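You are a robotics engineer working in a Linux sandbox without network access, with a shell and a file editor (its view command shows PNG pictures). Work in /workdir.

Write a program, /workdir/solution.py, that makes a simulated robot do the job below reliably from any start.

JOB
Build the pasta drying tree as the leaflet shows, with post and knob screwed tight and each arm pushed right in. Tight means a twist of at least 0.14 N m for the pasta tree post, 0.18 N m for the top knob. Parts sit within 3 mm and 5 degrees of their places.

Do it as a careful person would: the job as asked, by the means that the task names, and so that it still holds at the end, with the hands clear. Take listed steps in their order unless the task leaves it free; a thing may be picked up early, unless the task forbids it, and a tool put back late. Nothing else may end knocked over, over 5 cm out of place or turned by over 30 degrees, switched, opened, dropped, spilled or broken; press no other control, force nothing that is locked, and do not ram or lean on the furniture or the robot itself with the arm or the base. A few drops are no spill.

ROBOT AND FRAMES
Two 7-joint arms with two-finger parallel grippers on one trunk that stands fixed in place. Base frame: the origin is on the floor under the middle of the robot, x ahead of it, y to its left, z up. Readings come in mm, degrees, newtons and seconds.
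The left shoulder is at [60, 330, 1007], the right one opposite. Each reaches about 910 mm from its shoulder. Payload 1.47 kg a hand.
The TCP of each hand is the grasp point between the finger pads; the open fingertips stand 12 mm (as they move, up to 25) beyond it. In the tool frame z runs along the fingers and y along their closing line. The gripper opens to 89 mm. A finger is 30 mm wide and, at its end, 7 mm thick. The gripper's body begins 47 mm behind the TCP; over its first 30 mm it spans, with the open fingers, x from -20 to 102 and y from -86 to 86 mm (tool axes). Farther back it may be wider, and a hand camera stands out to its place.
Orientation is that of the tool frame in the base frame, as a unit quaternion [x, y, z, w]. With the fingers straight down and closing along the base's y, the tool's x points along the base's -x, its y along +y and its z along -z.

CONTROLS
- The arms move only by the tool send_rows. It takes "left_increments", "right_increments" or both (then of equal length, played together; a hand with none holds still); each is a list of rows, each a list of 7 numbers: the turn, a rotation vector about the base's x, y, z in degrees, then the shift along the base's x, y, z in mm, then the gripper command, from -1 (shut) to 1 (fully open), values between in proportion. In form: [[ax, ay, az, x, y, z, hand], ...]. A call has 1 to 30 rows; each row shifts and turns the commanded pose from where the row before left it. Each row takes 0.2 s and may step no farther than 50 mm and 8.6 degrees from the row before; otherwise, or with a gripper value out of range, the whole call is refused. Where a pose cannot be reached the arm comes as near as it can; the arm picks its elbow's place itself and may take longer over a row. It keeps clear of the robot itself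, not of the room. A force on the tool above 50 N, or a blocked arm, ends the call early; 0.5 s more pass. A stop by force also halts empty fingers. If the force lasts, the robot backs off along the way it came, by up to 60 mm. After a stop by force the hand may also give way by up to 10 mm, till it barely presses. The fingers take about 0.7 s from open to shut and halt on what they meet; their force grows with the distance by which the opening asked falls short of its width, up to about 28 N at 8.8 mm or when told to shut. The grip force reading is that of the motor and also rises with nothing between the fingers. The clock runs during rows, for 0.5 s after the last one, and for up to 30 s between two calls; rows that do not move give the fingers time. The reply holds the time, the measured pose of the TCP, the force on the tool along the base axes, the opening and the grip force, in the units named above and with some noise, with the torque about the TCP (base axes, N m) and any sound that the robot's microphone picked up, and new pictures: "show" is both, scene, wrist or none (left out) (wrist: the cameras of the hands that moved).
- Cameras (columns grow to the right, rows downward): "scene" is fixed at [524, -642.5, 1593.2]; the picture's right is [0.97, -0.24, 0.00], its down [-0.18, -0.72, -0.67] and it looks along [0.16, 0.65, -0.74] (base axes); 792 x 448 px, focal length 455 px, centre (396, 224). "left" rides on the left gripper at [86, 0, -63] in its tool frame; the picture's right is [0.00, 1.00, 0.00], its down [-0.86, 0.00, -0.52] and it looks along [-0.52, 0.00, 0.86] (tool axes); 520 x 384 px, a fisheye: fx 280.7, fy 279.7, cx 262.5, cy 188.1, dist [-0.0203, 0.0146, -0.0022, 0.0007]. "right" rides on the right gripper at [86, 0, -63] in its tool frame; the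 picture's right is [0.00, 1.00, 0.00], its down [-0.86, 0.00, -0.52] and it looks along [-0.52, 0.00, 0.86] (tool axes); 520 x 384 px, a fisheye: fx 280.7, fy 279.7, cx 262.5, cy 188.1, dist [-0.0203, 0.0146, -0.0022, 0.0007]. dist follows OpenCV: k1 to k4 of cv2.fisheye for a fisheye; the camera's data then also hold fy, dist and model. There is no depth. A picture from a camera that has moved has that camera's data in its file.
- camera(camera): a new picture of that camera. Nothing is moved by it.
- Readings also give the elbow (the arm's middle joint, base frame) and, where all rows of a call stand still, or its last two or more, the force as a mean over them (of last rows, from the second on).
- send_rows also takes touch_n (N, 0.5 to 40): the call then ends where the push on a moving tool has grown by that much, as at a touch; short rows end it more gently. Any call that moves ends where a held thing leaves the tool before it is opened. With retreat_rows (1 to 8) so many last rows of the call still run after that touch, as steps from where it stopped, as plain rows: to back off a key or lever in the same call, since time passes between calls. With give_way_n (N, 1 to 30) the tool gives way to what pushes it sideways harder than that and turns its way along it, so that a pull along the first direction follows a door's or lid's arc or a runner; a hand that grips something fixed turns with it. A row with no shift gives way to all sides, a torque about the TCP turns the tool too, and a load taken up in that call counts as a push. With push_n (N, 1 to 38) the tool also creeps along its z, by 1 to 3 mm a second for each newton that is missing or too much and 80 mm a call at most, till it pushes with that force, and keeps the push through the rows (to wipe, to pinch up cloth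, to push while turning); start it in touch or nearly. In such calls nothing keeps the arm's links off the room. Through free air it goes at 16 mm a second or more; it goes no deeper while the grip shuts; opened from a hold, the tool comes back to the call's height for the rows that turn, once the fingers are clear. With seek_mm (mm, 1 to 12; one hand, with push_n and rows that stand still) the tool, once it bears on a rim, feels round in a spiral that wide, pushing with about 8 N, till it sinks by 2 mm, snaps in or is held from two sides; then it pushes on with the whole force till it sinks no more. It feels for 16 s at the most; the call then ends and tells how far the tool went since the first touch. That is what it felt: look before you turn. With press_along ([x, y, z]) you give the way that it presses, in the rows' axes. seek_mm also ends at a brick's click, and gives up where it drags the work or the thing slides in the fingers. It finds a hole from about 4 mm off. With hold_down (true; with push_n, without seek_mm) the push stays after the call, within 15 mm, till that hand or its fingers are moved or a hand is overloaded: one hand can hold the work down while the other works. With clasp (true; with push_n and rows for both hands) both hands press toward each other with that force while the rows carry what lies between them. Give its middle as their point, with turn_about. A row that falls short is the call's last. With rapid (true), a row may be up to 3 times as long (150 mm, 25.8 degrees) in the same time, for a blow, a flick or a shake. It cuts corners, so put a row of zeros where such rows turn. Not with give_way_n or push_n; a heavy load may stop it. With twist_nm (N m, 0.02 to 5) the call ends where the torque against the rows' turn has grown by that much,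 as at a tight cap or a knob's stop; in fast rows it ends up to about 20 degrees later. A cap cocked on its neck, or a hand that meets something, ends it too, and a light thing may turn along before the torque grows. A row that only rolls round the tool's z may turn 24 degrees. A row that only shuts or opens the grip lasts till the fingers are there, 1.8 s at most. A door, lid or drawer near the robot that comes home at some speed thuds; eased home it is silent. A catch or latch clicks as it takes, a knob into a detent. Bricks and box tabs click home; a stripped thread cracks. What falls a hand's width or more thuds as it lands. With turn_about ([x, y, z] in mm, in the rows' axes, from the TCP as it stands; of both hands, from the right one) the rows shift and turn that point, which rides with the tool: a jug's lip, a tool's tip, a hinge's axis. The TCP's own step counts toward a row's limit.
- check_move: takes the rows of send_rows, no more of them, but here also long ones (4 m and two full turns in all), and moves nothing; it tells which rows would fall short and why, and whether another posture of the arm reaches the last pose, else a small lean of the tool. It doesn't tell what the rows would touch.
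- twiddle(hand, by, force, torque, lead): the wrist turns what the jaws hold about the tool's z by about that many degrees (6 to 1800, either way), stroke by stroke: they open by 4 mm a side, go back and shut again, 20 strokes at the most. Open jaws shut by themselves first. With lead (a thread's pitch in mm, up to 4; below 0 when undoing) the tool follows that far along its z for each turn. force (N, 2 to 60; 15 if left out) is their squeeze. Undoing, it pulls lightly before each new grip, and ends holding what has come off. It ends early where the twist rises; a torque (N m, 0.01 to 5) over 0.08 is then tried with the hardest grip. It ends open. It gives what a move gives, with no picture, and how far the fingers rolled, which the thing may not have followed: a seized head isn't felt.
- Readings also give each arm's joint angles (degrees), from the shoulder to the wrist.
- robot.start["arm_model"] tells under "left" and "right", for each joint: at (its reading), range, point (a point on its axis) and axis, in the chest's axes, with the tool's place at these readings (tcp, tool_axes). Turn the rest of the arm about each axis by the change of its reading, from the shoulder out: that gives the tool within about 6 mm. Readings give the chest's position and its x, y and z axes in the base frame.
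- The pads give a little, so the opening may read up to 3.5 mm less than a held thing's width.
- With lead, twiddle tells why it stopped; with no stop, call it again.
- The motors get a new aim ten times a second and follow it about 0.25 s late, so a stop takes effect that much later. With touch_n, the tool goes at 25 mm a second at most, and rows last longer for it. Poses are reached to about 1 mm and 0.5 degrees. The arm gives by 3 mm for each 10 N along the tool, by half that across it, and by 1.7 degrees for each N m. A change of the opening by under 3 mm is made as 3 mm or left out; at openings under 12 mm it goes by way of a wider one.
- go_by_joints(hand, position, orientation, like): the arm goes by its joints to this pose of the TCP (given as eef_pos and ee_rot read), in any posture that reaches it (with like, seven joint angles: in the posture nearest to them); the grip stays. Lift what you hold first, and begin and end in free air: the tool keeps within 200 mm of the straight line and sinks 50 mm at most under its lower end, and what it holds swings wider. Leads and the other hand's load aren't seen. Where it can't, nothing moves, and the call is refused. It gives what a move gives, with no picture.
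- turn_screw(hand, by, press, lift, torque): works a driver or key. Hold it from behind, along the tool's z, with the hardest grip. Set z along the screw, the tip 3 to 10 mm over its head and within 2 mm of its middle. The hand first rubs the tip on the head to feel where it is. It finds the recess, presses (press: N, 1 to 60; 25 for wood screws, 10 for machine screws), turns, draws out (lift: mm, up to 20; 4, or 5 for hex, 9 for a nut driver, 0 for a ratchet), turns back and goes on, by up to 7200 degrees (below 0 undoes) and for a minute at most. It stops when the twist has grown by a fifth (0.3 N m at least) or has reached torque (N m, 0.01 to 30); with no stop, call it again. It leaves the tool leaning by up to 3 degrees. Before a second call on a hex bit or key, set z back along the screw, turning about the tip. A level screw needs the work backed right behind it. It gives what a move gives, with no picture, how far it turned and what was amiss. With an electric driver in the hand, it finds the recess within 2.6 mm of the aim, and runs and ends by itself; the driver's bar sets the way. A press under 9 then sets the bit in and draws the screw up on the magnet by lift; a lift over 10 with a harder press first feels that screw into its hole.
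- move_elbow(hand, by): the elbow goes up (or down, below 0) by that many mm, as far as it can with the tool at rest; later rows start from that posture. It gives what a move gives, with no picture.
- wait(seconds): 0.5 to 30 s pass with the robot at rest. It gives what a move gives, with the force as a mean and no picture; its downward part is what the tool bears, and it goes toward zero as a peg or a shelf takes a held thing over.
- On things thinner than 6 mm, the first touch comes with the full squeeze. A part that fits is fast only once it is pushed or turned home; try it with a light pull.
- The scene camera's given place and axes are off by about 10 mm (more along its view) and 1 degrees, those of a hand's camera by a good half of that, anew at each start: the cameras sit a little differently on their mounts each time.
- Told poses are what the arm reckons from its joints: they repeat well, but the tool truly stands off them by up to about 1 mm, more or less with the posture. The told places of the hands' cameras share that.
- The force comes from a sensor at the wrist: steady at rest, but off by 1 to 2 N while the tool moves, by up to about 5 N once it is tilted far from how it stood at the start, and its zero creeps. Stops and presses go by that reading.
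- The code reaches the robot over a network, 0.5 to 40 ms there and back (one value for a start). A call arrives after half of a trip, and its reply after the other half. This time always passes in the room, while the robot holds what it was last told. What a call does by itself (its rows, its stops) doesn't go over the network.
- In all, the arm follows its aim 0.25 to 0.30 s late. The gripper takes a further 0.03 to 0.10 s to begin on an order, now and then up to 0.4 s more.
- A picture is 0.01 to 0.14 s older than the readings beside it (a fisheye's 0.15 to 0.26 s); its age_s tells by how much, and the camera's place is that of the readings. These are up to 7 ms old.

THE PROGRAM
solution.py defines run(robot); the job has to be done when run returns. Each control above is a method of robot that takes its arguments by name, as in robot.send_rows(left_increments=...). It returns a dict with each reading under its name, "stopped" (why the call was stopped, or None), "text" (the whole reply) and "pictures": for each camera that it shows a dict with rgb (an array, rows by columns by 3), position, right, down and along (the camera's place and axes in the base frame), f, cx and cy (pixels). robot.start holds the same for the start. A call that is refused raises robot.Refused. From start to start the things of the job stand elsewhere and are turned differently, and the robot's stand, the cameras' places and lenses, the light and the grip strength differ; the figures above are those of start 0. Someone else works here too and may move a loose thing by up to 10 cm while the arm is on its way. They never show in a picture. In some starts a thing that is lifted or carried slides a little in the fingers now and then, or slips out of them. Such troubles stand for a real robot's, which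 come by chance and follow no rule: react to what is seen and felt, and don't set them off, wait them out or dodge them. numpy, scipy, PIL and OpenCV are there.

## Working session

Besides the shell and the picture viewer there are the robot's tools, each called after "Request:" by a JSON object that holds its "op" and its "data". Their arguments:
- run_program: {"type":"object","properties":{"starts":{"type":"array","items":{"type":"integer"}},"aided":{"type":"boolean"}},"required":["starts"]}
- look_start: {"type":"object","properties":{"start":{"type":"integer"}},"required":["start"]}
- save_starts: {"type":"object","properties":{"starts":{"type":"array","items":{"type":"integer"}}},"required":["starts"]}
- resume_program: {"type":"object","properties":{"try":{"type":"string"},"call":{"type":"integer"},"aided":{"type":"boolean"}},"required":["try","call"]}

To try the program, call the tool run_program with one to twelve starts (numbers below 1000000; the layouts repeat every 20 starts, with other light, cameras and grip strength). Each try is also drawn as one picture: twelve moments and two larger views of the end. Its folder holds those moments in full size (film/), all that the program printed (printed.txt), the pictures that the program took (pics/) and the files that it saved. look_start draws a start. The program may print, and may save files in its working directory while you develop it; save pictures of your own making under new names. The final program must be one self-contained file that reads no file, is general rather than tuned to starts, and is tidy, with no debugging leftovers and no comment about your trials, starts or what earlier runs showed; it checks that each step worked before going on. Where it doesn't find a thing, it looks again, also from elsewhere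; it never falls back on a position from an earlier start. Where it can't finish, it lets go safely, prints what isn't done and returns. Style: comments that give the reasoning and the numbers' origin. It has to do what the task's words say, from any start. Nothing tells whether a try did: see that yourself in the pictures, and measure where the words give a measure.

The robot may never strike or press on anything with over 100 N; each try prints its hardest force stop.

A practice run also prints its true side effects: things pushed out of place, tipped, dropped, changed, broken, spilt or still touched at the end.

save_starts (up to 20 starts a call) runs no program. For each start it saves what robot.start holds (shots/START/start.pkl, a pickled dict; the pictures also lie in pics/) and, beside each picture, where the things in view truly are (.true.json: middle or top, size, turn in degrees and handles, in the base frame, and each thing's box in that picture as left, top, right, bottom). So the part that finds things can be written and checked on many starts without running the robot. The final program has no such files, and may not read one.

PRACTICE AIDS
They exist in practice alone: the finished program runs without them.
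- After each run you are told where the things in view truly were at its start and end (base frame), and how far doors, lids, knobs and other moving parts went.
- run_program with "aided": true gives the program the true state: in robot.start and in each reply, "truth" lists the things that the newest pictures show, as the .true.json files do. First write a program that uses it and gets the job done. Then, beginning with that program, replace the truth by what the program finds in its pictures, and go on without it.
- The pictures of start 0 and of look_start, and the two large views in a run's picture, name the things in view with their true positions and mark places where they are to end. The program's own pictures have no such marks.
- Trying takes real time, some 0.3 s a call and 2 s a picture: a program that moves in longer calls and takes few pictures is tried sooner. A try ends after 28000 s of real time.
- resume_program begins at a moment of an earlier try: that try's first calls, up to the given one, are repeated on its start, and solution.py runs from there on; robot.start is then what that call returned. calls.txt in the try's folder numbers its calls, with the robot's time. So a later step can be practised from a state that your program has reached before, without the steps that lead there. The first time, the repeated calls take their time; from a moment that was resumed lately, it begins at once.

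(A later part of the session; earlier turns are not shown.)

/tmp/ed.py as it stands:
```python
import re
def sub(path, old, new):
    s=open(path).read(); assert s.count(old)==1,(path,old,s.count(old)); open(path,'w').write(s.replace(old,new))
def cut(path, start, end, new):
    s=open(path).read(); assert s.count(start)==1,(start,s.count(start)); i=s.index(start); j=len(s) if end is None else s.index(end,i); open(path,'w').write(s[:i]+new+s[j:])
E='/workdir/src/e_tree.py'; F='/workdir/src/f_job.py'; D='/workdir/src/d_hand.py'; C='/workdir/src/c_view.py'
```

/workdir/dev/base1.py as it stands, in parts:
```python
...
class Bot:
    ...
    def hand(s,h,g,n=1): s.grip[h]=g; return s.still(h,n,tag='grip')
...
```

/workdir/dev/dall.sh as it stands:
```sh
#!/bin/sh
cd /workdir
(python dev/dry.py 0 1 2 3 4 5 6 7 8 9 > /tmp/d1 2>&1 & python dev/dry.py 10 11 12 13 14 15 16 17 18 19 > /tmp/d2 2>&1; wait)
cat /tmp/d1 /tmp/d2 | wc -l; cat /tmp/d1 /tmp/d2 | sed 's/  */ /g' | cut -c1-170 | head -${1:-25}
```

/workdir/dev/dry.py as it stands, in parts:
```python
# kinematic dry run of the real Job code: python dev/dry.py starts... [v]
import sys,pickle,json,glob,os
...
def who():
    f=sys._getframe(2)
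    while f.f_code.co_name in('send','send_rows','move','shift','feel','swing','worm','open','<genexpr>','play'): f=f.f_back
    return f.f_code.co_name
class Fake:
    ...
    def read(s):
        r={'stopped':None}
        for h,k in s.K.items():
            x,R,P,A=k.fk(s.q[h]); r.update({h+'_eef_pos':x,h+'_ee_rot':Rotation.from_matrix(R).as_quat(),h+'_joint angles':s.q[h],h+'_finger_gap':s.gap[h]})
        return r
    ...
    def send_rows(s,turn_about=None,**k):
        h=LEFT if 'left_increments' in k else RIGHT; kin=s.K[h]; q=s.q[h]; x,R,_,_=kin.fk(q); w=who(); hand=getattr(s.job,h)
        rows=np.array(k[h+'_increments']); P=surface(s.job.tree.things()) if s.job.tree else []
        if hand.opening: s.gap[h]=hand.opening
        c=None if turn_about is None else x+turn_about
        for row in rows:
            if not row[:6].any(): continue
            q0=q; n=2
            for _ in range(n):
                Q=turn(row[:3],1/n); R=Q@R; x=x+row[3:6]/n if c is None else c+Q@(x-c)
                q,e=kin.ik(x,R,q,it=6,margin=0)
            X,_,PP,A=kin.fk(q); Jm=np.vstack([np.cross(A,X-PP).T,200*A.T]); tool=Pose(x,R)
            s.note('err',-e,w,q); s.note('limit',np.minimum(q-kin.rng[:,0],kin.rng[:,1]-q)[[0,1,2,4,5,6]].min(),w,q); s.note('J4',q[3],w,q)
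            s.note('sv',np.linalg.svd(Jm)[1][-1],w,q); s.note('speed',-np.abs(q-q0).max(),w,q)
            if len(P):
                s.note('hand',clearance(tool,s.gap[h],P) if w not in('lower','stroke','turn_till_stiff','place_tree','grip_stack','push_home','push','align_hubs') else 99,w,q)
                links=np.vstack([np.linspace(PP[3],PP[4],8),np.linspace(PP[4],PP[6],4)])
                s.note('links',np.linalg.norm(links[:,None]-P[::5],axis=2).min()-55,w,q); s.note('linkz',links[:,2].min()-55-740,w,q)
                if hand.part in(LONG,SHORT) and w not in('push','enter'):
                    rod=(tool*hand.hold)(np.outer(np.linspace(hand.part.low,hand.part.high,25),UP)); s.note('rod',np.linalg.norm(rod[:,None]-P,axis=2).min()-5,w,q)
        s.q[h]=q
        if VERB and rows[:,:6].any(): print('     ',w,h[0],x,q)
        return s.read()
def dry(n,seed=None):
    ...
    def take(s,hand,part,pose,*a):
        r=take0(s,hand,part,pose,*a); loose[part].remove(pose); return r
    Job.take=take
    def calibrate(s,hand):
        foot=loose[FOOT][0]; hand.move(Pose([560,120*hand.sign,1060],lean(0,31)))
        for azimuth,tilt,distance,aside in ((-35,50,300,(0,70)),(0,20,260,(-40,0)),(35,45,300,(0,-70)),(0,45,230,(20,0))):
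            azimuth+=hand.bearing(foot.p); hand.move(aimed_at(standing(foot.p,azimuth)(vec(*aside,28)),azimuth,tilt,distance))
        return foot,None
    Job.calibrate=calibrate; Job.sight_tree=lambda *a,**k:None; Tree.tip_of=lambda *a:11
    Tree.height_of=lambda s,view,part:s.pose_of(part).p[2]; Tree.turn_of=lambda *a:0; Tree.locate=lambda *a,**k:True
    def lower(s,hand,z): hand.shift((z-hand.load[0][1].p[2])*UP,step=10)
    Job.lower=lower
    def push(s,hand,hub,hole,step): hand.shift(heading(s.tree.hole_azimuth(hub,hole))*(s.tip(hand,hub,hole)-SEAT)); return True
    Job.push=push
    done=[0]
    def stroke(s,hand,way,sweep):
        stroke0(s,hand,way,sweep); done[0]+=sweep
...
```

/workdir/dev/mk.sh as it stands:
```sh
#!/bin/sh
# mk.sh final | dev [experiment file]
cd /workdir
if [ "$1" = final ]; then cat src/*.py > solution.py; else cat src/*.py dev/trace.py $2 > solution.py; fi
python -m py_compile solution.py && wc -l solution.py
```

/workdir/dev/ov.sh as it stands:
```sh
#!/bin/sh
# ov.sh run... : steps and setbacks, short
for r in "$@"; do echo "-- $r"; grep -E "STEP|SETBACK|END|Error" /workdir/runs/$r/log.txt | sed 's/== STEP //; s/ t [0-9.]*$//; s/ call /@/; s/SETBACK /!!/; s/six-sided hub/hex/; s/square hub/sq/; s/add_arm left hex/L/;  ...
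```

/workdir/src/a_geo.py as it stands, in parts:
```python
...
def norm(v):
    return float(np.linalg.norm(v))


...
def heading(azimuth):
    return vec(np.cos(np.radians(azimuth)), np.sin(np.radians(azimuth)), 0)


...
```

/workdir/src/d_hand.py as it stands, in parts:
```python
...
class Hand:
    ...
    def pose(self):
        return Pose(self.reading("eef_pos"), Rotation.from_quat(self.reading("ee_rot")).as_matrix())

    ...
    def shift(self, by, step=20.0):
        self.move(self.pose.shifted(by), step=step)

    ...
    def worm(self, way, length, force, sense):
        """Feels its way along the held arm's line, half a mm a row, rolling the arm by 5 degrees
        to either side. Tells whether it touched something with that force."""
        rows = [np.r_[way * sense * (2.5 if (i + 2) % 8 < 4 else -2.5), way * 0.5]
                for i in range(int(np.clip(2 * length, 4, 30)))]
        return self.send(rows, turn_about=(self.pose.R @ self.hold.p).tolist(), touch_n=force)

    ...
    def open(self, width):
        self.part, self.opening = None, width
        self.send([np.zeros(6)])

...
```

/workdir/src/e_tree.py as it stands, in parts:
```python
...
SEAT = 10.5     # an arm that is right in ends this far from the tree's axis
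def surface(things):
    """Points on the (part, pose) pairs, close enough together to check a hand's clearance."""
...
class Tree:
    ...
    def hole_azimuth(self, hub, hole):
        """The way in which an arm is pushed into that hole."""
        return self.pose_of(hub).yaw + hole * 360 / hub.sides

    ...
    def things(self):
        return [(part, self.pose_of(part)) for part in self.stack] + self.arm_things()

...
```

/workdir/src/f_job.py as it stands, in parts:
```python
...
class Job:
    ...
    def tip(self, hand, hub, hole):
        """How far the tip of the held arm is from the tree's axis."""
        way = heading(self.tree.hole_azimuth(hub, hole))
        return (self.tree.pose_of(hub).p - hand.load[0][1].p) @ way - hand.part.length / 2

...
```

```bash
cd /workdir && python - <<'E'
exec(open('/tmp/ed.py').read())
sub('dev/dry.py',"def push(s,hand,hub,hole,step): hand.shift(heading(s.tree.hole_azimuth(hub,hole))*(s.tip(hand,hub,hole)-SEAT)); return True",
"""def push(s,hand,hub,hole):
        way=heading(s.tree.hole_azimuth(hub,hole)); hand.shift(way*(s.tip(hand,hub,hole)-SEAT-2)); hand.worm(way,4,3,1); return True""")
sub('dev/dry.py',"if w not in('lower','stroke','turn_till_stiff','place_tree','grip_stack','push_home','push','align_hubs')","if w not in('lower','stroke','turn_till_stiff','place_tree','grip_stack','push_home','align_hubs')")
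sub('dev/dry.py',"w=who(); hand=getattr(s.job,h)","w=who(); hand=getattr(s.job,h)")
sub('dev/dry.py',"rows=np.array(k[h+'_increments']); P=surface(s.job.tree.things()) if s.job.tree else []","rows=np.array(k[h+'_increments']); t=s.job.tree; P=surface([x for x in t.things() if not (w=='push' and norm(x[1].p-hand.pose.p)<30)]) if t else []")
sub('dev/dry.py',"            if not row[:6].any(): continue\n","            if not row[:6].any(): continue\n            if c is not None: c=c+row[3:6]; x=x+row[3:6]\n")
sub('dev/dry.py',"Tree.tip_of=lambda *a:11","Tree.tip_of=lambda *a,n=[0]:(n.append(0),None if len(n)%2==0 else 11)[1]")
E
time dev/dall.sh 40
```

```text
33
Traceback (most recent call last):
 File "/workdir/dev/dry.py", line 105, in <module>
 if n!='v': dry(int(n))
 ~~~^^^^^^^^
 File "/workdir/dev/dry.py", line 98, in dry
 try: job.tried=None; step(*a)
 ~~~~^^^^
 File "<string>", line 1377, in screw
 File "<string>", line 1364, in turn_till_stiff
 File "/workdir/dev/dry.py", line 90, in stroke
 stroke0(s,hand,way,sweep); done[0]+=sweep
 ~~~~~~~^^^^^^^^^^^^^^^^^^
 File "<string>", line 1321, in stroke
 File "<string>", line 639, in twist
 File "<string>", line 627, in reading
KeyError: 'left_torque'
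10 the post on the foot | err -1 rise [ 41. 22. -31. 113. -97. -16. 97.] | sv 7 rise [ 41. 22. -31. 113. -97. -16. 97.]
Traceback (most recent call last):
 File "/workdir/dev/dry.py", line 105, in <module>
 if n!='v': dry(int(n))
 ~~~^^^^^^^^
 File "/workdir/dev/dry.py", line 98, in dry
 try: job.tried=None; step(*a)
 ~~~~^^^^
 File "<string>", line 1377, in screw
 File "<string>", line 1364, in turn_till_stiff
 File "/workdir/dev/dry.py", line 90, in stroke
 stroke0(s,hand,way,sweep); done[0]+=sweep
 ~~~~~~~^^^^^^^^^^^^^^^^^^
 File "<string>", line 1321, in stroke
 File "<string>", line 639, in twist
 File "<string>", line 627, in reading
KeyError: 'left_torque'
real	0m0.851s
user	0m1.585s
sys	0m0.053s
```

```bash
cd /workdir && sed -i "s/h+'_finger_gap':s.gap\[h\]}/h+'_finger_gap':s.gap[h],h+'_torque':[0,0,0]}/" dev/dry.py && time dev/dall.sh 40
```

```text
10
4 long arm 3 | sv 8 park [-70. 0. 86. 109. -0. 40. -1.]
5 finding the foot | sv 8 calibrate [ 62. 23. -45. 120. -76. -12. 88.]
7 the six-sided hub on the post | limit 2 take [ -19. 27. 24. 130. 144. 29. -173.] | speed -49 pick [-25. 18. 41. 132. 69. -0. -89.]
8 the post on the foot | limit 9 lower [ 17. 55. 5. 122. -1. -86. -4.]
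8 long arm 3 | sv 4 park [-73. 1. 89. 109. -2. 40. 0.]
10 the post on the foot | err -1 rise [ 41. 22. -31. 113. -97. -16. 97.] | sv 7 rise [ 41. 22. -31. 113. -97. -16. 97.]
11 the post on the foot | sv 8 rise [ 43. 22. -32. 112. -97. -17. 97.]
12 the six-sided hub on the post | err -57 rise [ -16. 61. 103. 37. 100. -95. -175.] | limit 0 pick [ -32. 58. 83. 67. 120. -75. -175.]
12 the spacer on the post | limit 4 park [ -65. 66. 121. 99. 99. -91. -138.]
14 the post on the foot | sv 10 rise [ 17. 19. -3. 120. -68. -8. 62.]
real	1m30.352s
user	2m53.578s
sys	0m4.812s
```

```bash
cd /workdir && dev/mk.sh dev
```

```text
1725 solution.py
```

Request:
{"op": "run_program", "data": {"starts": [9,10,11,0,1,5,6,17,18,19,34,35], "aided": true}}

```text
start 9: the program ran to its end; ended at 1966 s after 1419 calls; force stops 0; side effects: none; picture: runs/037_start9/film.png
truly, at the start (base frame, mm): pasta tree foot middle [716.0, 64.0, 761.0], turned -102.0 degrees; six-sided hub middle [632.0, -170.0, 757.0], turned -88.0 degrees; long drying arm middle [735.0, 463.0, 761.0], turned 0.0 degrees; long drying arm middle [736.0, 428.0, 761.0], turned 0.0 degrees; long drying arm middle [736.0, 393.0, 761.0], turned 0.0 degrees; long drying arm middle [736.0, 358.0, 761.0], turned 0.0 degrees; long drying arm middle [736.0, 323.0, 761.0], turned 0.0 degrees; long drying arm middle [736.0, 288.0, 761.0], turned 0.0 degrees; square hub middle [732.0, -166.0, 757.0], turned -88.0 degrees; short drying arm middle [670.0, -264.0, 761.0], turned 2.0 degrees; short drying arm middle [671.0, -299.0, 761.0], turned 2.0 degrees; short drying arm middle [673.0, -334.0, 761.0], turned 2.0 degrees; short drying arm middle [674.0, -369.0, 761.0], turned 2.0 degrees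; spacer sleeve middle [827.0, -163.0, 766.0], turned -88.0 degrees; pasta tree post middle [737.0, 241.0, 766.0], turned -90.0 degrees; top knob middle [830.0, -253.0, 761.0], turned -88.0 degrees
truly, at the end (base frame, mm): pasta tree foot middle [652.0, 41.0, 761.0], turned -94.0 degrees; six-sided hub middle [652.0, 41.0, 931.0], turned -60.0 degrees; long drying arm middle [546.0, 38.0, 928.0], turned 2.0 degrees; long drying arm middle [599.0, 135.0, 927.0], turned -61.0 degrees; long drying arm middle [600.0, -52.0, 928.0], turned 61.0 degrees; long drying arm middle [708.0, 131.0, 928.0], turned -122.0 degrees; long drying arm middle [708.0, -49.0, 928.0], turned -58.0 degrees; long drying arm middle [758.0, 38.0, 927.0], turned -2.0 degrees; square hub middle [653.0, 40.0, 1002.0], turned -90.0 degrees; short drying arm middle [731.0, 40.0, 999.0], turned 0.0 degrees; short drying arm middle [653.0, 119.0, 999.0], turned 89.0 degrees; short drying arm middle [653.0, -38.0, 999.0], turned 90.0 degrees; short drying arm middle [574.0, 41.0, 1000.0], turned 0.0 degrees; spacer sleeve middle [652.0, 40.0, 967.0], turned -71.0 degrees; pasta tree post middle [652.0, 41.0, 898.0], turned -100.0 degrees; top knob middle [652.0, 41.0, 1032.0], turned -79.0 degrees

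start 10: the program ran to its end; ended at 1597 s after 1154 calls; force stops 0; side effects: none; picture: runs/037_start10/film.png
truly, at the start (base frame, mm): pasta tree foot middle [667.0, 53.0, 761.0], turned 169.0 degrees; six-sided hub middle [598.0, -159.0, 757.0], turned -93.0 degrees; long drying arm middle [685.0, 480.0, 761.0], turned -1.0 degrees; long drying arm middle [685.0, 445.0, 761.0], turned -1.0 degrees; long drying arm middle [685.0, 410.0, 761.0], turned -1.0 degrees; long drying arm middle [684.0, 375.0, 761.0], turned -1.0 degrees; long drying arm middle [684.0, 340.0, 761.0], turned -1.0 degrees; long drying arm middle [684.0, 305.0, 761.0], turned -1.0 degrees; square hub middle [698.0, -165.0, 757.0], turned -93.0 degrees; short drying arm middle [627.0, -256.0, 761.0], turned -3.0 degrees; short drying arm middle [625.0, -291.0, 761.0], turned -3.0 degrees; short drying arm middle [623.0, -326.0, 761.0], turned -3.0 degrees; short drying arm middle [621.0, -361.0, 761.0], turned -3.0 degrees; spacer sleeve middle [793.0, -170.0, 766.0], turned -93.0 degrees; pasta tree post middle [683.0, 259.0, 766.0], turned -91.0 degrees; top knob middle [787.0, -260.0, 761.0], turned -93.0 degrees
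truly, at the end (base frame, mm): pasta tree foot middle [642.0, 44.0, 761.0], turned 174.0 degrees; six-sided hub middle [642.0, 43.0, 931.0], turned -60.0 degrees; long drying arm middle [536.0, 45.0, 928.0], turned -1.0 degrees; long drying arm middle [591.0, 137.0, 928.0], turned -62.0 degrees; long drying arm middle [589.0, -49.0, 928.0], turned 60.0 degrees; long drying arm middle [695.0, 135.0, 928.0], turned -120.0 degrees; long drying arm middle [694.0, -49.0, 928.0], turned -61.0 degrees; long drying arm middle [748.0, 43.0, 928.0], turned 0.0 degrees; square hub middle [642.0, 43.0, 1002.0], turned -91.0 degrees; short drying arm middle [721.0, 42.0, 1000.0], turned -1.0 degrees; short drying arm middle [645.0, 122.0, 1000.0], turned 88.0 degrees; short drying arm middle [641.0, -35.0, 999.0], turned 89.0 degrees; short drying arm middle [564.0, 45.0, 1000.0], turned -1.0 degrees; spacer sleeve middle [642.0, 44.0, 967.0], turned -74.0 degrees; pasta tree post middle [642.0, 44.0, 898.0], turned -106.0 degrees; top knob middle [642.0, 44.0, 1032.0], turned -76.0 degrees

start 11: the program ran to its end; ended at 1657 s after 1187 calls; force stops 0; side effects: none; picture: runs/037_start11/film.png
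truly, at the start (base frame, mm): pasta tree foot middle [666.0, 52.0, 761.0], turned 95.0 degrees; six-sided hub middle [596.0, -164.0, 757.0], turned -91.0 degrees; long drying arm middle [676.0, 485.0, 761.0], turned 0.0 degrees; long drying arm middle [676.0, 450.0, 761.0], turned 0.0 degrees; long drying arm middle [676.0, 415.0, 761.0], turned 0.0 degrees; long drying arm middle [676.0, 380.0, 761.0], turned 0.0 degrees; long drying arm middle [676.0, 345.0, 761.0], turned 0.0 degrees; long drying arm middle [676.0, 310.0, 761.0], turned 0.0 degrees; square hub middle [696.0, -166.0, 757.0], turned -91.0 degrees; short drying arm middle [629.0, -260.0, 761.0], turned -1.0 degrees; short drying arm middle [628.0, -295.0, 761.0], turned -1.0 degrees; short drying arm middle [627.0, -330.0, 761.0], turned -1.0 degrees; short drying arm middle [626.0, -365.0, 761.0], turned -1.0 degrees; spacer sleeve middle [791.0, -168.0, 766.0], turned -91.0 degrees; pasta tree post middle [676.0, 264.0, 766.0], turned -90.0 degrees; top knob middle [789.0, -258.0, 761.0], turned -91.0 degrees
truly, at the end (base frame, mm): pasta tree foot middle [639.0, 48.0, 761.0], turned 88.0 degrees; six-sided hub middle [639.0, 48.0, 931.0], turned -65.0 degrees; long drying arm middle [533.0, 57.0, 928.0], turned -5.0 degrees; long drying arm middle [595.0, 145.0, 928.0], turned -66.0 degrees; long drying arm middle [576.0, -39.0, 927.0], turned 54.0 degrees; long drying arm middle [701.0, 134.0, 927.0], turned -126.0 degrees; long drying arm middle [683.0, -49.0, 927.0], turned -65.0 degrees; long drying arm middle [745.0, 39.0, 927.0], turned -5.0 degrees; square hub middle [639.0, 48.0, 1002.0], turned -95.0 degrees; short drying arm middle [717.0, 41.0, 999.0], turned -5.0 degrees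; short drying arm middle [647.0, 127.0, 999.0], turned 84.0 degrees; short drying arm middle [632.0, -31.0, 999.0], turned 85.0 degrees; short drying arm middle [560.0, 53.0, 1000.0], turned -4.0 degrees; spacer sleeve middle [639.0, 48.0, 967.0], turned -78.0 degrees; pasta tree post middle [639.0, 48.0, 898.0], turned -119.0 degrees; top knob middle [639.0, 48.0, 1032.0], turned -83.0 degrees

start 0: the program ran to its end; ended at 1569 s after 1171 calls; force stops 0; side effects: none; picture: runs/037_start0/film.png
truly, at the start (base frame, mm): pasta tree foot middle [699.0, 87.0, 761.0], turned -164.0 degrees; six-sided hub middle [596.0, -115.0, 757.0], turned -89.0 degrees; long drying arm middle [678.0, 526.0, 761.0], turned -1.0 degrees; long drying arm middle [677.0, 491.0, 761.0], turned -1.0 degrees; long drying arm middle [676.0, 456.0, 761.0], turned -1.0 degrees; long drying arm middle [676.0, 421.0, 761.0], turned -1.0 degrees; long drying arm middle [675.0, 386.0, 761.0], turned -1.0 degrees; long drying arm middle [674.0, 351.0, 761.0], turned -1.0 degrees; square hub middle [696.0, -113.0, 757.0], turned -89.0 degrees; short drying arm middle [632.0, -210.0, 761.0], turned 1.0 degrees; short drying arm middle [633.0, -245.0, 761.0], turned 1.0 degrees; short drying arm middle [634.0, -280.0, 761.0], turned 1.0 degrees; short drying arm middle [634.0, -315.0, 761.0], turned 1.0 degrees; spacer sleeve middle [791.0, -112.0, 766.0], turned -89.0 degrees; pasta tree post middle [673.0, 304.0, 766.0], turned -91.0 degrees; top knob middle [792.0, -202.0, 761.0], turned -89.0 degrees
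truly, at the end (base frame, mm): pasta tree foot middle [631.0, 57.0, 761.0], turned -174.0 degrees; six-sided hub middle [630.0, 57.0, 931.0], turned -60.0 degrees; long drying arm middle [524.0, 58.0, 927.0], turned -1.0 degrees; long drying arm middle [579.0, 150.0, 928.0], turned -62.0 degrees; long drying arm middle [580.0, -37.0, 928.0], turned 62.0 degrees; long drying arm middle [686.0, 147.0, 928.0], turned -122.0 degrees; long drying arm middle [680.0, -37.0, 928.0], turned -62.0 degrees; long drying arm middle [737.0, 58.0, 927.0], turned 1.0 degrees; square hub middle [630.0, 57.0, 1002.0], turned -90.0 degrees; short drying arm middle [709.0, 56.0, 999.0], turned -1.0 degrees; short drying arm middle [632.0, 135.0, 999.0], turned 89.0 degrees; short drying arm middle [630.0, -22.0, 1000.0], turned 90.0 degrees; short drying arm middle [552.0, 57.0, 1000.0], turned 0.0 degrees; spacer sleeve middle [630.0, 57.0, 967.0], turned -72.0 degrees; pasta tree post middle [631.0, 57.0, 898.0], turned -114.0 degrees; top knob middle [631.0, 57.0, 1032.0], turned -72.0 degrees

start 1: the program ran to its end; ended at 1610 s after 1174 calls; force stops 0; side effects: none; picture: runs/037_start1/film.png
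truly, at the start (base frame, mm): pasta tree foot middle [724.0, 62.0, 761.0], turned -99.0 degrees; six-sided hub middle [646.0, -181.0, 757.0], turned -90.0 degrees; long drying arm middle [744.0, 474.0, 761.0], turned -2.0 degrees; long drying arm middle [743.0, 439.0, 761.0], turned -2.0 degrees; long drying arm middle [741.0, 404.0, 761.0], turned -2.0 degrees; long drying arm middle [740.0, 369.0, 761.0], turned -2.0 degrees; long drying arm middle [739.0, 334.0, 761.0], turned -2.0 degrees; long drying arm middle [738.0, 299.0, 761.0], turned -2.0 degrees; square hub middle [746.0, -180.0, 757.0], turned -90.0 degrees; short drying arm middle [682.0, -276.0, 761.0], turned 0.0 degrees; short drying arm middle [682.0, -311.0, 761.0], turned 0.0 degrees; short drying arm middle [683.0, -346.0, 761.0], turned 0.0 degrees; short drying arm middle [683.0, -381.0, 761.0], turned 0.0 degrees; spacer sleeve middle [841.0, -179.0, 766.0], turned -90.0 degrees; pasta tree post middle [736.0, 253.0, 766.0], turned -92.0 degrees; top knob middle [842.0, -269.0, 761.0], turned -90.0 degrees
truly, at the end (base frame, mm): pasta tree foot middle [665.0, 40.0, 761.0], turned -87.0 degrees; six-sided hub middle [666.0, 40.0, 931.0], turned -60.0 degrees; long drying arm middle [559.0, 39.0, 928.0], turned 0.0 degrees; long drying arm middle [614.0, 132.0, 928.0], turned -61.0 degrees; long drying arm middle [614.0, -53.0, 928.0], turned 61.0 degrees; long drying arm middle [722.0, 130.0, 928.0], turned -122.0 degrees; long drying arm middle [718.0, -53.0, 928.0], turned -61.0 degrees; long drying arm middle [772.0, 42.0, 927.0], turned 1.0 degrees; square hub middle [666.0, 40.0, 1002.0], turned -90.0 degrees; short drying arm middle [744.0, 40.0, 999.0], turned 0.0 degrees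; short drying arm middle [667.0, 119.0, 999.0], turned 88.0 degrees; short drying arm middle [666.0, -39.0, 999.0], turned 91.0 degrees; short drying arm middle [587.0, 41.0, 999.0], turned -1.0 degrees; spacer sleeve middle [665.0, 40.0, 967.0], turned -70.0 degrees; pasta tree post middle [665.0, 40.0, 898.0], turned -96.0 degrees; top knob middle [665.0, 40.0, 1032.0], turned -73.0 degrees

start 5: the program ran to its end; ended at 1543 s after 1126 calls; force stops 0; side effects: none; picture: runs/037_start5/film.png
truly, at the start (base frame, mm): pasta tree foot middle [648.0, 33.0, 761.0], turned -95.0 degrees; six-sided hub middle [586.0, -176.0, 757.0], turned -90.0 degrees; long drying arm middle [686.0, 462.0, 761.0], turned 1.0 degrees; long drying arm middle [686.0, 427.0, 761.0], turned 1.0 degrees; long drying arm middle [687.0, 392.0, 761.0], turned 1.0 degrees; long drying arm middle [687.0, 357.0, 761.0], turned 1.0 degrees; long drying arm middle [688.0, 322.0, 761.0], turned 1.0 degrees; long drying arm middle [689.0, 287.0, 761.0], turned 1.0 degrees; square hub middle [686.0, -175.0, 757.0], turned -90.0 degrees; short drying arm middle [622.0, -271.0, 761.0], turned 0.0 degrees; short drying arm middle [622.0, -306.0, 761.0], turned 0.0 degrees; short drying arm middle [622.0, -341.0, 761.0], turned 0.0 degrees; short drying arm middle [623.0, -376.0, 761.0], turned 0.0 degrees; spacer sleeve middle [781.0, -174.0, 766.0], turned -90.0 degrees; pasta tree post middle [689.0, 241.0, 766.0], turned -89.0 degrees; top knob middle [782.0, -264.0, 761.0], turned -90.0 degrees
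truly, at the end (base frame, mm): pasta tree foot middle [640.0, 40.0, 761.0], turned -88.0 degrees; six-sided hub middle [641.0, 41.0, 931.0], turned -62.0 degrees; long drying arm middle [535.0, 44.0, 928.0], turned -2.0 degrees; long drying arm middle [589.0, 133.0, 928.0], turned -61.0 degrees; long drying arm middle [585.0, -50.0, 928.0], turned 58.0 degrees; long drying arm middle [696.0, 131.0, 927.0], turned -122.0 degrees; long drying arm middle [693.0, -52.0, 928.0], turned -60.0 degrees; long drying arm middle [747.0, 35.0, 928.0], turned -3.0 degrees; square hub middle [641.0, 41.0, 1002.0], turned -93.0 degrees; short drying arm middle [719.0, 36.0, 999.0], turned -3.0 degrees; short drying arm middle [647.0, 119.0, 999.0], turned 85.0 degrees; short drying arm middle [637.0, -38.0, 1000.0], turned 87.0 degrees; short drying arm middle [562.0, 44.0, 1000.0], turned -2.0 degrees; spacer sleeve middle [641.0, 41.0, 967.0], turned -73.0 degrees; pasta tree post middle [640.0, 40.0, 898.0], turned -106.0 degrees; top knob middle [640.0, 40.0, 1032.0], turned -75.0 degrees

start 6: the program ran to its end; ended at 1619 s after 1185 calls; force stops 0; side effects: none; picture: runs/037_start6/film.png
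truly, at the start (base frame, mm): pasta tree foot middle [733.0, -90.0, 761.0], turned -91.0 degrees; six-sided hub middle [652.0, -266.0, 757.0], turned -90.0 degrees; long drying arm middle [735.0, 389.0, 761.0], turned 2.0 degrees; long drying arm middle [736.0, 354.0, 761.0], turned 2.0 degrees; long drying arm middle [737.0, 319.0, 761.0], turned 2.0 degrees; long drying arm middle [739.0, 284.0, 761.0], turned 2.0 degrees; long drying arm middle [740.0, 249.0, 761.0], turned 2.0 degrees; long drying arm middle [741.0, 214.0, 761.0], turned 2.0 degrees; square hub middle [752.0, -265.0, 757.0], turned -90.0 degrees; short drying arm middle [687.0, -361.0, 761.0], turned 0.0 degrees; short drying arm middle [687.0, -396.0, 761.0], turned 0.0 degrees; short drying arm middle [687.0, -431.0, 761.0], turned 0.0 degrees; short drying arm middle [687.0, -466.0, 761.0], turned 0.0 degrees; spacer sleeve middle [847.0, -265.0, 766.0], turned -90.0 degrees; pasta tree post middle [742.0, 168.0, 766.0], turned -88.0 degrees; top knob middle [847.0, -355.0, 761.0], turned -90.0 degrees
truly, at the end (base frame, mm): pasta tree foot middle [667.0, 9.0, 761.0], turned -82.0 degrees; six-sided hub middle [668.0, 10.0, 931.0], turned -61.0 degrees; long drying arm middle [561.0, 12.0, 928.0], turned -1.0 degrees; long drying arm middle [616.0, 102.0, 928.0], turned -61.0 degrees; long drying arm middle [615.0, -83.0, 928.0], turned 61.0 degrees; long drying arm middle [722.0, 101.0, 928.0], turned -121.0 degrees; long drying arm middle [719.0, -83.0, 928.0], turned -61.0 degrees; long drying arm middle [774.0, 6.0, 928.0], turned -2.0 degrees; square hub middle [668.0, 9.0, 1002.0], turned -91.0 degrees; short drying arm middle [746.0, 9.0, 999.0], turned 0.0 degrees; short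 drying arm middle [671.0, 88.0, 999.0], turned 87.0 degrees; short drying arm middle [668.0, -69.0, 1000.0], turned 91.0 degrees; short drying arm middle [589.0, 11.0, 1000.0], turned -1.0 degrees; spacer sleeve middle [668.0, 9.0, 967.0], turned -66.0 degrees; pasta tree post middle [667.0, 9.0, 898.0], turned -111.0 degrees; top knob middle [667.0, 9.0, 1032.0], turned -68.0 degrees

start 17: the program ran to its end; ended at 1720 s after 1219 calls; force stops 0; side effects: none; picture: runs/037_start17/film.png
truly, at the start (base frame, mm): pasta tree foot middle [725.0, 115.0, 761.0], turned 79.0 degrees; six-sided hub middle [593.0, -129.0, 757.0], turned -88.0 degrees; long drying arm middle [668.0, 514.0, 761.0], turned 0.0 degrees; long drying arm middle [668.0, 479.0, 761.0], turned 0.0 degrees; long drying arm middle [668.0, 444.0, 761.0], turned 0.0 degrees; long drying arm middle [669.0, 409.0, 761.0], turned 0.0 degrees; long drying arm middle [669.0, 374.0, 761.0], turned 0.0 degrees; long drying arm middle [669.0, 339.0, 761.0], turned 0.0 degrees; square hub middle [693.0, -125.0, 757.0], turned -88.0 degrees; short drying arm middle [632.0, -223.0, 761.0], turned 2.0 degrees; short drying arm middle [633.0, -258.0, 761.0], turned 2.0 degrees; short drying arm middle [634.0, -293.0, 761.0], turned 2.0 degrees; short drying arm middle [635.0, -328.0, 761.0], turned 2.0 degrees; spacer sleeve middle [788.0, -121.0, 766.0], turned -88.0 degrees; pasta tree post middle [669.0, 293.0, 766.0], turned -89.0 degrees; top knob middle [791.0, -211.0, 761.0], turned -88.0 degrees
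truly, at the end (base frame, mm): pasta tree foot middle [639.0, 45.0, 761.0], turned 81.0 degrees; six-sided hub middle [639.0, 45.0, 931.0], turned -67.0 degrees; long drying arm middle [597.0, 143.0, 928.0], turned -66.0 degrees; long drying arm middle [576.0, -40.0, 928.0], turned 54.0 degrees; long drying arm middle [704.0, 130.0, 928.0], turned -128.0 degrees; long drying arm middle [682.0, -52.0, 928.0], turned -66.0 degrees; long drying arm middle [745.0, 35.0, 927.0], turned -5.0 degrees; long drying arm middle [836.0, -139.0, 755.0], turned 97.0 degrees; square hub middle [640.0, 45.0, 1002.0], turned -97.0 degrees; short drying arm middle [632.0, -223.0, 761.0], turned 2.0 degrees; short drying arm middle [633.0, -258.0, 761.0], turned 2.0 degrees; short drying arm middle [634.0, -293.0, 761.0], turned 2.0 degrees; short drying arm middle [635.0, -328.0, 761.0], turned 2.0 degrees; spacer sleeve middle [639.0, 45.0, 967.0], turned -79.0 degrees; pasta tree post middle [639.0, 45.0, 898.0], turned -102.0 degrees; top knob middle [639.0, 45.0, 1032.0], turned -83.0 degrees
Gave up: no long arm was found. Not done: long arm 6, short arm 1, short arm 2, short arm 3, short arm 4

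start 18: the program ran to its end; ended at 1626 s after 1168 calls; force stops 0; side effects: none; picture: runs/037_start18/film.png
truly, at the start (base frame, mm): pasta tree foot middle [702.0, 62.0, 761.0], turned 17.0 degrees; six-sided hub middle [645.0, -165.0, 757.0], turned -90.0 degrees; long drying arm middle [722.0, 487.0, 761.0], turned 5.0 degrees; long drying arm middle [725.0, 452.0, 761.0], turned 5.0 degrees; long drying arm middle [728.0, 418.0, 761.0], turned 5.0 degrees; long drying arm middle [731.0, 383.0, 761.0], turned 5.0 degrees; long drying arm middle [734.0, 348.0, 761.0], turned 5.0 degrees; long drying arm middle [737.0, 313.0, 761.0], turned 5.0 degrees; square hub middle [745.0, -165.0, 757.0], turned -90.0 degrees; short drying arm middle [680.0, -261.0, 761.0], turned 0.0 degrees; short drying arm middle [680.0, -296.0, 761.0], turned 0.0 degrees; short drying arm middle [680.0, -331.0, 761.0], turned 0.0 degrees; short drying arm middle [680.0, -366.0, 761.0], turned 0.0 degrees; spacer sleeve middle [840.0, -165.0, 766.0], turned -90.0 degrees; pasta tree post middle [741.0, 267.0, 766.0], turned -85.0 degrees; top knob middle [840.0, -255.0, 761.0], turned -90.0 degrees
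truly, at the end (base frame, mm): pasta tree foot middle [666.0, 37.0, 761.0], turned 16.0 degrees; six-sided hub middle [666.0, 37.0, 931.0], turned -62.0 degrees; long drying arm middle [560.0, 42.0, 928.0], turned -3.0 degrees; long drying arm middle [617.0, 131.0, 928.0], turned -62.0 degrees; long drying arm middle [612.0, -54.0, 928.0], turned 60.0 degrees; long drying arm middle [725.0, 126.0, 928.0], turned -124.0 degrees; long drying arm middle [714.0, -58.0, 928.0], turned -64.0 degrees; long drying arm middle [772.0, 36.0, 927.0], turned -1.0 degrees; square hub middle [666.0, 37.0, 1002.0], turned -92.0 degrees; short drying arm middle [745.0, 35.0, 999.0], turned -1.0 degrees; short drying arm middle [670.0, 116.0, 999.0], turned 87.0 degrees; short drying arm middle [664.0, -42.0, 1000.0], turned 89.0 degrees; short drying arm middle [588.0, 40.0, 999.0], turned -2.0 degrees; spacer sleeve middle [666.0, 37.0, 967.0], turned -74.0 degrees; pasta tree post middle [666.0, 37.0, 898.0], turned -110.0 degrees; top knob middle [666.0, 37.0, 1032.0], turned -77.0 degrees

start 19: the program ran to its end; ended at 1550 s after 1164 calls; force stops 0; side effects: none; picture: runs/037_start19/film.png
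truly, at the start (base frame, mm): pasta tree foot middle [724.0, 106.0, 761.0], turned -101.0 degrees; six-sided hub middle [650.0, -128.0, 757.0], turned -92.0 degrees; long drying arm middle [729.0, 528.0, 761.0], turned 0.0 degrees; long drying arm middle [729.0, 493.0, 761.0], turned 0.0 degrees; long drying arm middle [729.0, 458.0, 761.0], turned 0.0 degrees; long drying arm middle [730.0, 423.0, 761.0], turned 0.0 degrees; long drying arm middle [730.0, 388.0, 761.0], turned 0.0 degrees; long drying arm middle [730.0, 353.0, 761.0], turned 0.0 degrees; square hub middle [750.0, -132.0, 757.0], turned -92.0 degrees; short drying arm middle [682.0, -225.0, 761.0], turned -2.0 degrees; short drying arm middle [680.0, -260.0, 761.0], turned -2.0 degrees; short drying arm middle [679.0, -295.0, 761.0], turned -2.0 degrees; short drying arm middle [678.0, -330.0, 761.0], turned -2.0 degrees; spacer sleeve middle [845.0, -135.0, 766.0], turned -92.0 degrees; pasta tree post middle [730.0, 307.0, 766.0], turned -90.0 degrees; top knob middle [842.0, -225.0, 761.0], turned -92.0 degrees
truly, at the end (base frame, mm): pasta tree foot middle [668.0, 46.0, 761.0], turned -92.0 degrees; six-sided hub middle [668.0, 46.0, 931.0], turned -60.0 degrees; long drying arm middle [612.0, 145.0, 923.0], turned -60.0 degrees; long drying arm middle [618.0, -47.0, 928.0], turned 62.0 degrees; long drying arm middle [721.0, 138.0, 928.0], turned -120.0 degrees; long drying arm middle [721.0, -46.0, 927.0], turned -60.0 degrees; long drying arm middle [812.0, -50.0, 756.0], turned -75.0 degrees; long drying arm middle [776.0, 42.0, 926.0], turned -3.0 degrees; square hub middle [669.0, 46.0, 1002.0], turned -90.0 degrees; short drying arm middle [682.0, -225.0, 761.0], turned -2.0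 degrees; short drying arm middle [680.0, -260.0, 761.0], turned -2.0 degrees; short drying arm middle [679.0, -295.0, 761.0], turned -2.0 degrees; short drying arm middle [678.0, -330.0, 761.0], turned -2.0 degrees; spacer sleeve middle [669.0, 46.0, 967.0], turned -77.0 degrees; pasta tree post middle [668.0, 46.0, 898.0], turned -94.0 degrees; top knob middle [668.0, 46.0, 1032.0], turned -84.0 degrees
Gave up: no long arm was found. Not done: long arm 6, short arm 1, short arm 2, short arm 3, short arm 4

start 34: the program ran to its end; ended at 1609 s after 1154 calls; force stops 0; side effects: none; picture: runs/037_start34/film.png
truly, at the start (base frame, mm): pasta tree foot middle [679.0, 59.0, 761.0], turned 102.0 degrees; six-sided hub middle [595.0, -165.0, 757.0], turned -90.0 degrees; long drying arm middle [687.0, 488.0, 761.0], turned 1.0 degrees; long drying arm middle [688.0, 453.0, 761.0], turned 1.0 degrees; long drying arm middle [689.0, 418.0, 761.0], turned 1.0 degrees; long drying arm middle [689.0, 383.0, 761.0], turned 1.0 degrees; long drying arm middle [690.0, 348.0, 761.0], turned 1.0 degrees; long drying arm middle [691.0, 313.0, 761.0], turned 1.0 degrees; square hub middle [695.0, -165.0, 757.0], turned -90.0 degrees; short drying arm middle [630.0, -261.0, 761.0], turned 0.0 degrees; short drying arm middle [630.0, -296.0, 761.0], turned 0.0 degrees; short drying arm middle [630.0, -331.0, 761.0], turned 0.0 degrees; short drying arm middle [630.0, -366.0, 761.0], turned 0.0 degrees; spacer sleeve middle [790.0, -165.0, 766.0], turned -90.0 degrees; pasta tree post middle [692.0, 267.0, 766.0], turned -89.0 degrees; top knob middle [790.0, -255.0, 761.0], turned -90.0 degrees
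truly, at the end (base frame, mm): pasta tree foot middle [642.0, 43.0, 761.0], turned 113.0 degrees; six-sided hub middle [642.0, 43.0, 931.0], turned -60.0 degrees; long drying arm middle [536.0, 42.0, 928.0], turned 0.0 degrees; long drying arm middle [587.0, 133.0, 928.0], turned -59.0 degrees; long drying arm middle [591.0, -51.0, 928.0], turned 62.0 degrees; long drying arm middle [694.0, 135.0, 928.0], turned -119.0 degrees; long drying arm middle [695.0, -50.0, 927.0], turned -60.0 degrees; long drying arm middle [748.0, 45.0, 927.0], turned 1.0 degrees; square hub middle [642.0, 43.0, 1002.0], turned -90.0 degrees; short drying arm middle [721.0, 45.0, 999.0], turned 2.0 degrees; short drying arm middle [644.0, 121.0, 1000.0], turned 88.0 degrees; short drying arm middle [643.0, -36.0, 999.0], turned 91.0 degrees; short drying arm middle [564.0, 42.0, 1000.0], turned 0.0 degrees; spacer sleeve middle [642.0, 43.0, 967.0], turned -76.0 degrees; pasta tree post middle [642.0, 43.0, 898.0], turned -99.0 degrees; top knob middle [642.0, 43.0, 1032.0], turned -78.0 degrees

start 35: the program ran to its end; ended at 1728 s after 1281 calls; force stops 0; side effects: none; picture: runs/037_start35/film.png
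truly, at the start (base frame, mm): pasta tree foot middle [723.0, 46.0, 761.0], turned -76.0 degrees; six-sided hub middle [583.0, -182.0, 757.0], turned -88.0 degrees; long drying arm middle [679.0, 468.0, 761.0], turned -2.0 degrees; long drying arm middle [678.0, 433.0, 761.0], turned -2.0 degrees; long drying arm middle [677.0, 398.0, 761.0], turned -2.0 degrees; long drying arm middle [675.0, 363.0, 761.0], turned -2.0 degrees; long drying arm middle [674.0, 328.0, 761.0], turned -2.0 degrees; long drying arm middle [673.0, 293.0, 761.0], turned -2.0 degrees; square hub middle [683.0, -178.0, 757.0], turned -88.0 degrees; short drying arm middle [621.0, -276.0, 761.0], turned 2.0 degrees; short drying arm middle [622.0, -311.0, 761.0], turned 2.0 degrees; short drying arm middle [623.0, -346.0, 761.0], turned 2.0 degrees; short drying arm middle [625.0, -381.0, 761.0], turned 2.0 degrees; spacer sleeve middle [778.0, -175.0, 766.0], turned -88.0 degrees; pasta tree post middle [672.0, 247.0, 766.0], turned -92.0 degrees; top knob middle [781.0, -265.0, 761.0], turned -88.0 degrees
truly, at the end (base frame, mm): pasta tree foot middle [641.0, 38.0, 761.0], turned -69.0 degrees; six-sided hub middle [641.0, 38.0, 931.0], turned -60.0 degrees; long drying arm middle [535.0, 40.0, 927.0], turned -2.0 degrees; long drying arm middle [590.0, 131.0, 928.0], turned -61.0 degrees; long drying arm middle [590.0, -54.0, 928.0], turned 61.0 degrees; long drying arm middle [696.0, 129.0, 928.0], turned -121.0 degrees; long drying arm middle [694.0, -54.0, 927.0], turned -60.0 degrees; long drying arm middle [748.0, 34.0, 927.0], turned -2.0 degrees; square hub middle [640.0, 38.0, 1002.0], turned -91.0 degrees; short drying arm middle [719.0, 37.0, 999.0], turned -1.0 degrees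; short drying arm middle [645.0, 117.0, 999.0], turned 86.0 degrees; short drying arm middle [639.0, -41.0, 999.0], turned 89.0 degrees; short drying arm middle [562.0, 40.0, 1000.0], turned -1.0 degrees; spacer sleeve middle [641.0, 38.0, 967.0], turned -77.0 degrees; pasta tree post middle [641.0, 38.0, 898.0], turned -102.0 degrees; top knob middle [641.0, 38.0, 1032.0], turned -72.0 degrees
```

```bash
cd /workdir; dev/ov.sh 037_start17 037_start19 037_start9 037_start35 037_start11; for s in 0 1 5 6 10 18 34; do grep SETBACK runs/037_start$s/log.txt; done; python dev/pu.py 037_start{0,1,5,6,9,10,11,17,18,19,34,35} | cut -c1-200 | head -50
```

```text
-- 037_start17
get_ready@0;set_post@39;screw post@78;place_tree@269;hex@291;spacer@325;sq@360;knob@396;align_hubs@429;screw knob@429;place_tree@676;!!the left hand met something on its way;place_tree@689;L@689;!!the long arm slipped out of the fingers;L@801;L@852;L@894;L@934;L@973;L@1011;!!no long arm was found;L@1035;!!no long arm was found;L@1087;!!no long arm was found;L@1127;!!no long arm was found;L@1151;!!no long arm was found;L@1195;!!no long arm was found;END cpu 49.58 calls 1219;

-- 037_start19
get_ready@0;set_post@43;screw post@83;place_tree@268;hex@290;spacer@325;sq@364;knob@399;align_hubs@434;screw knob@434;place_tree@694;L@712;L@758;!!the long arm slipped out of the fingers;L@810;L@862;L@902;!!the long arm slipped out of the fingers;L@922;L@969;L@1021;!!no long arm was found;L@1046;!!no long arm was found;L@1070;!!no long arm was found;L@1095;!!no long arm was found;L@1117;!!no long arm was found;L@1140;!!no long arm was found;END cpu 45.53 calls 1164;

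-- 037_start9
get_ready@0;set_post@41;screw post@78;!!the post isn't tight and right down;screw post@375;place_tree@491;hex@512;spacer@541;sq@582;knob@615;align_hubs@651;screw knob@651;!!the tree isn't where it was;screw knob@884;place_tree@943;L@960;L@1005;L@1049;L@1090;L@1140;L@1188;S@1237;S@1284;S@1326;S@1372;END cpu 29.07 calls 1419;

-- 037_start35
get_ready@0;set_post@40;screw post@80;place_tree@282;hex@301;spacer@339;sq@376;knob@413;align_hubs@444;screw knob@444;place_tree@699;L@721;L@858;L@904;L@951;L@995;L@1037;S@1084;S@1131;S@1178;S@1235;END cpu 22.78 calls 1281;

-- 037_start11
get_ready@0;set_post@41;screw post@77;place_tree@286;hex@307;spacer@345;sq@380;knob@409;align_hubs@443;screw knob@443;place_tree@692;L@692;L@736;L@779;L@853;L@894;L@934;S@975;S@1020;S@1098;S@1144;END cpu 23.24 calls 1187;

-- 037_start0
-- 037_start1
-- 037_start5
-- 037_start6
-- 037_start9
-- 037_start10
-- 037_start11
-- 037_start17
-- 037_start18
-- 037_start19
-- 037_start34
-- 037_start35
```

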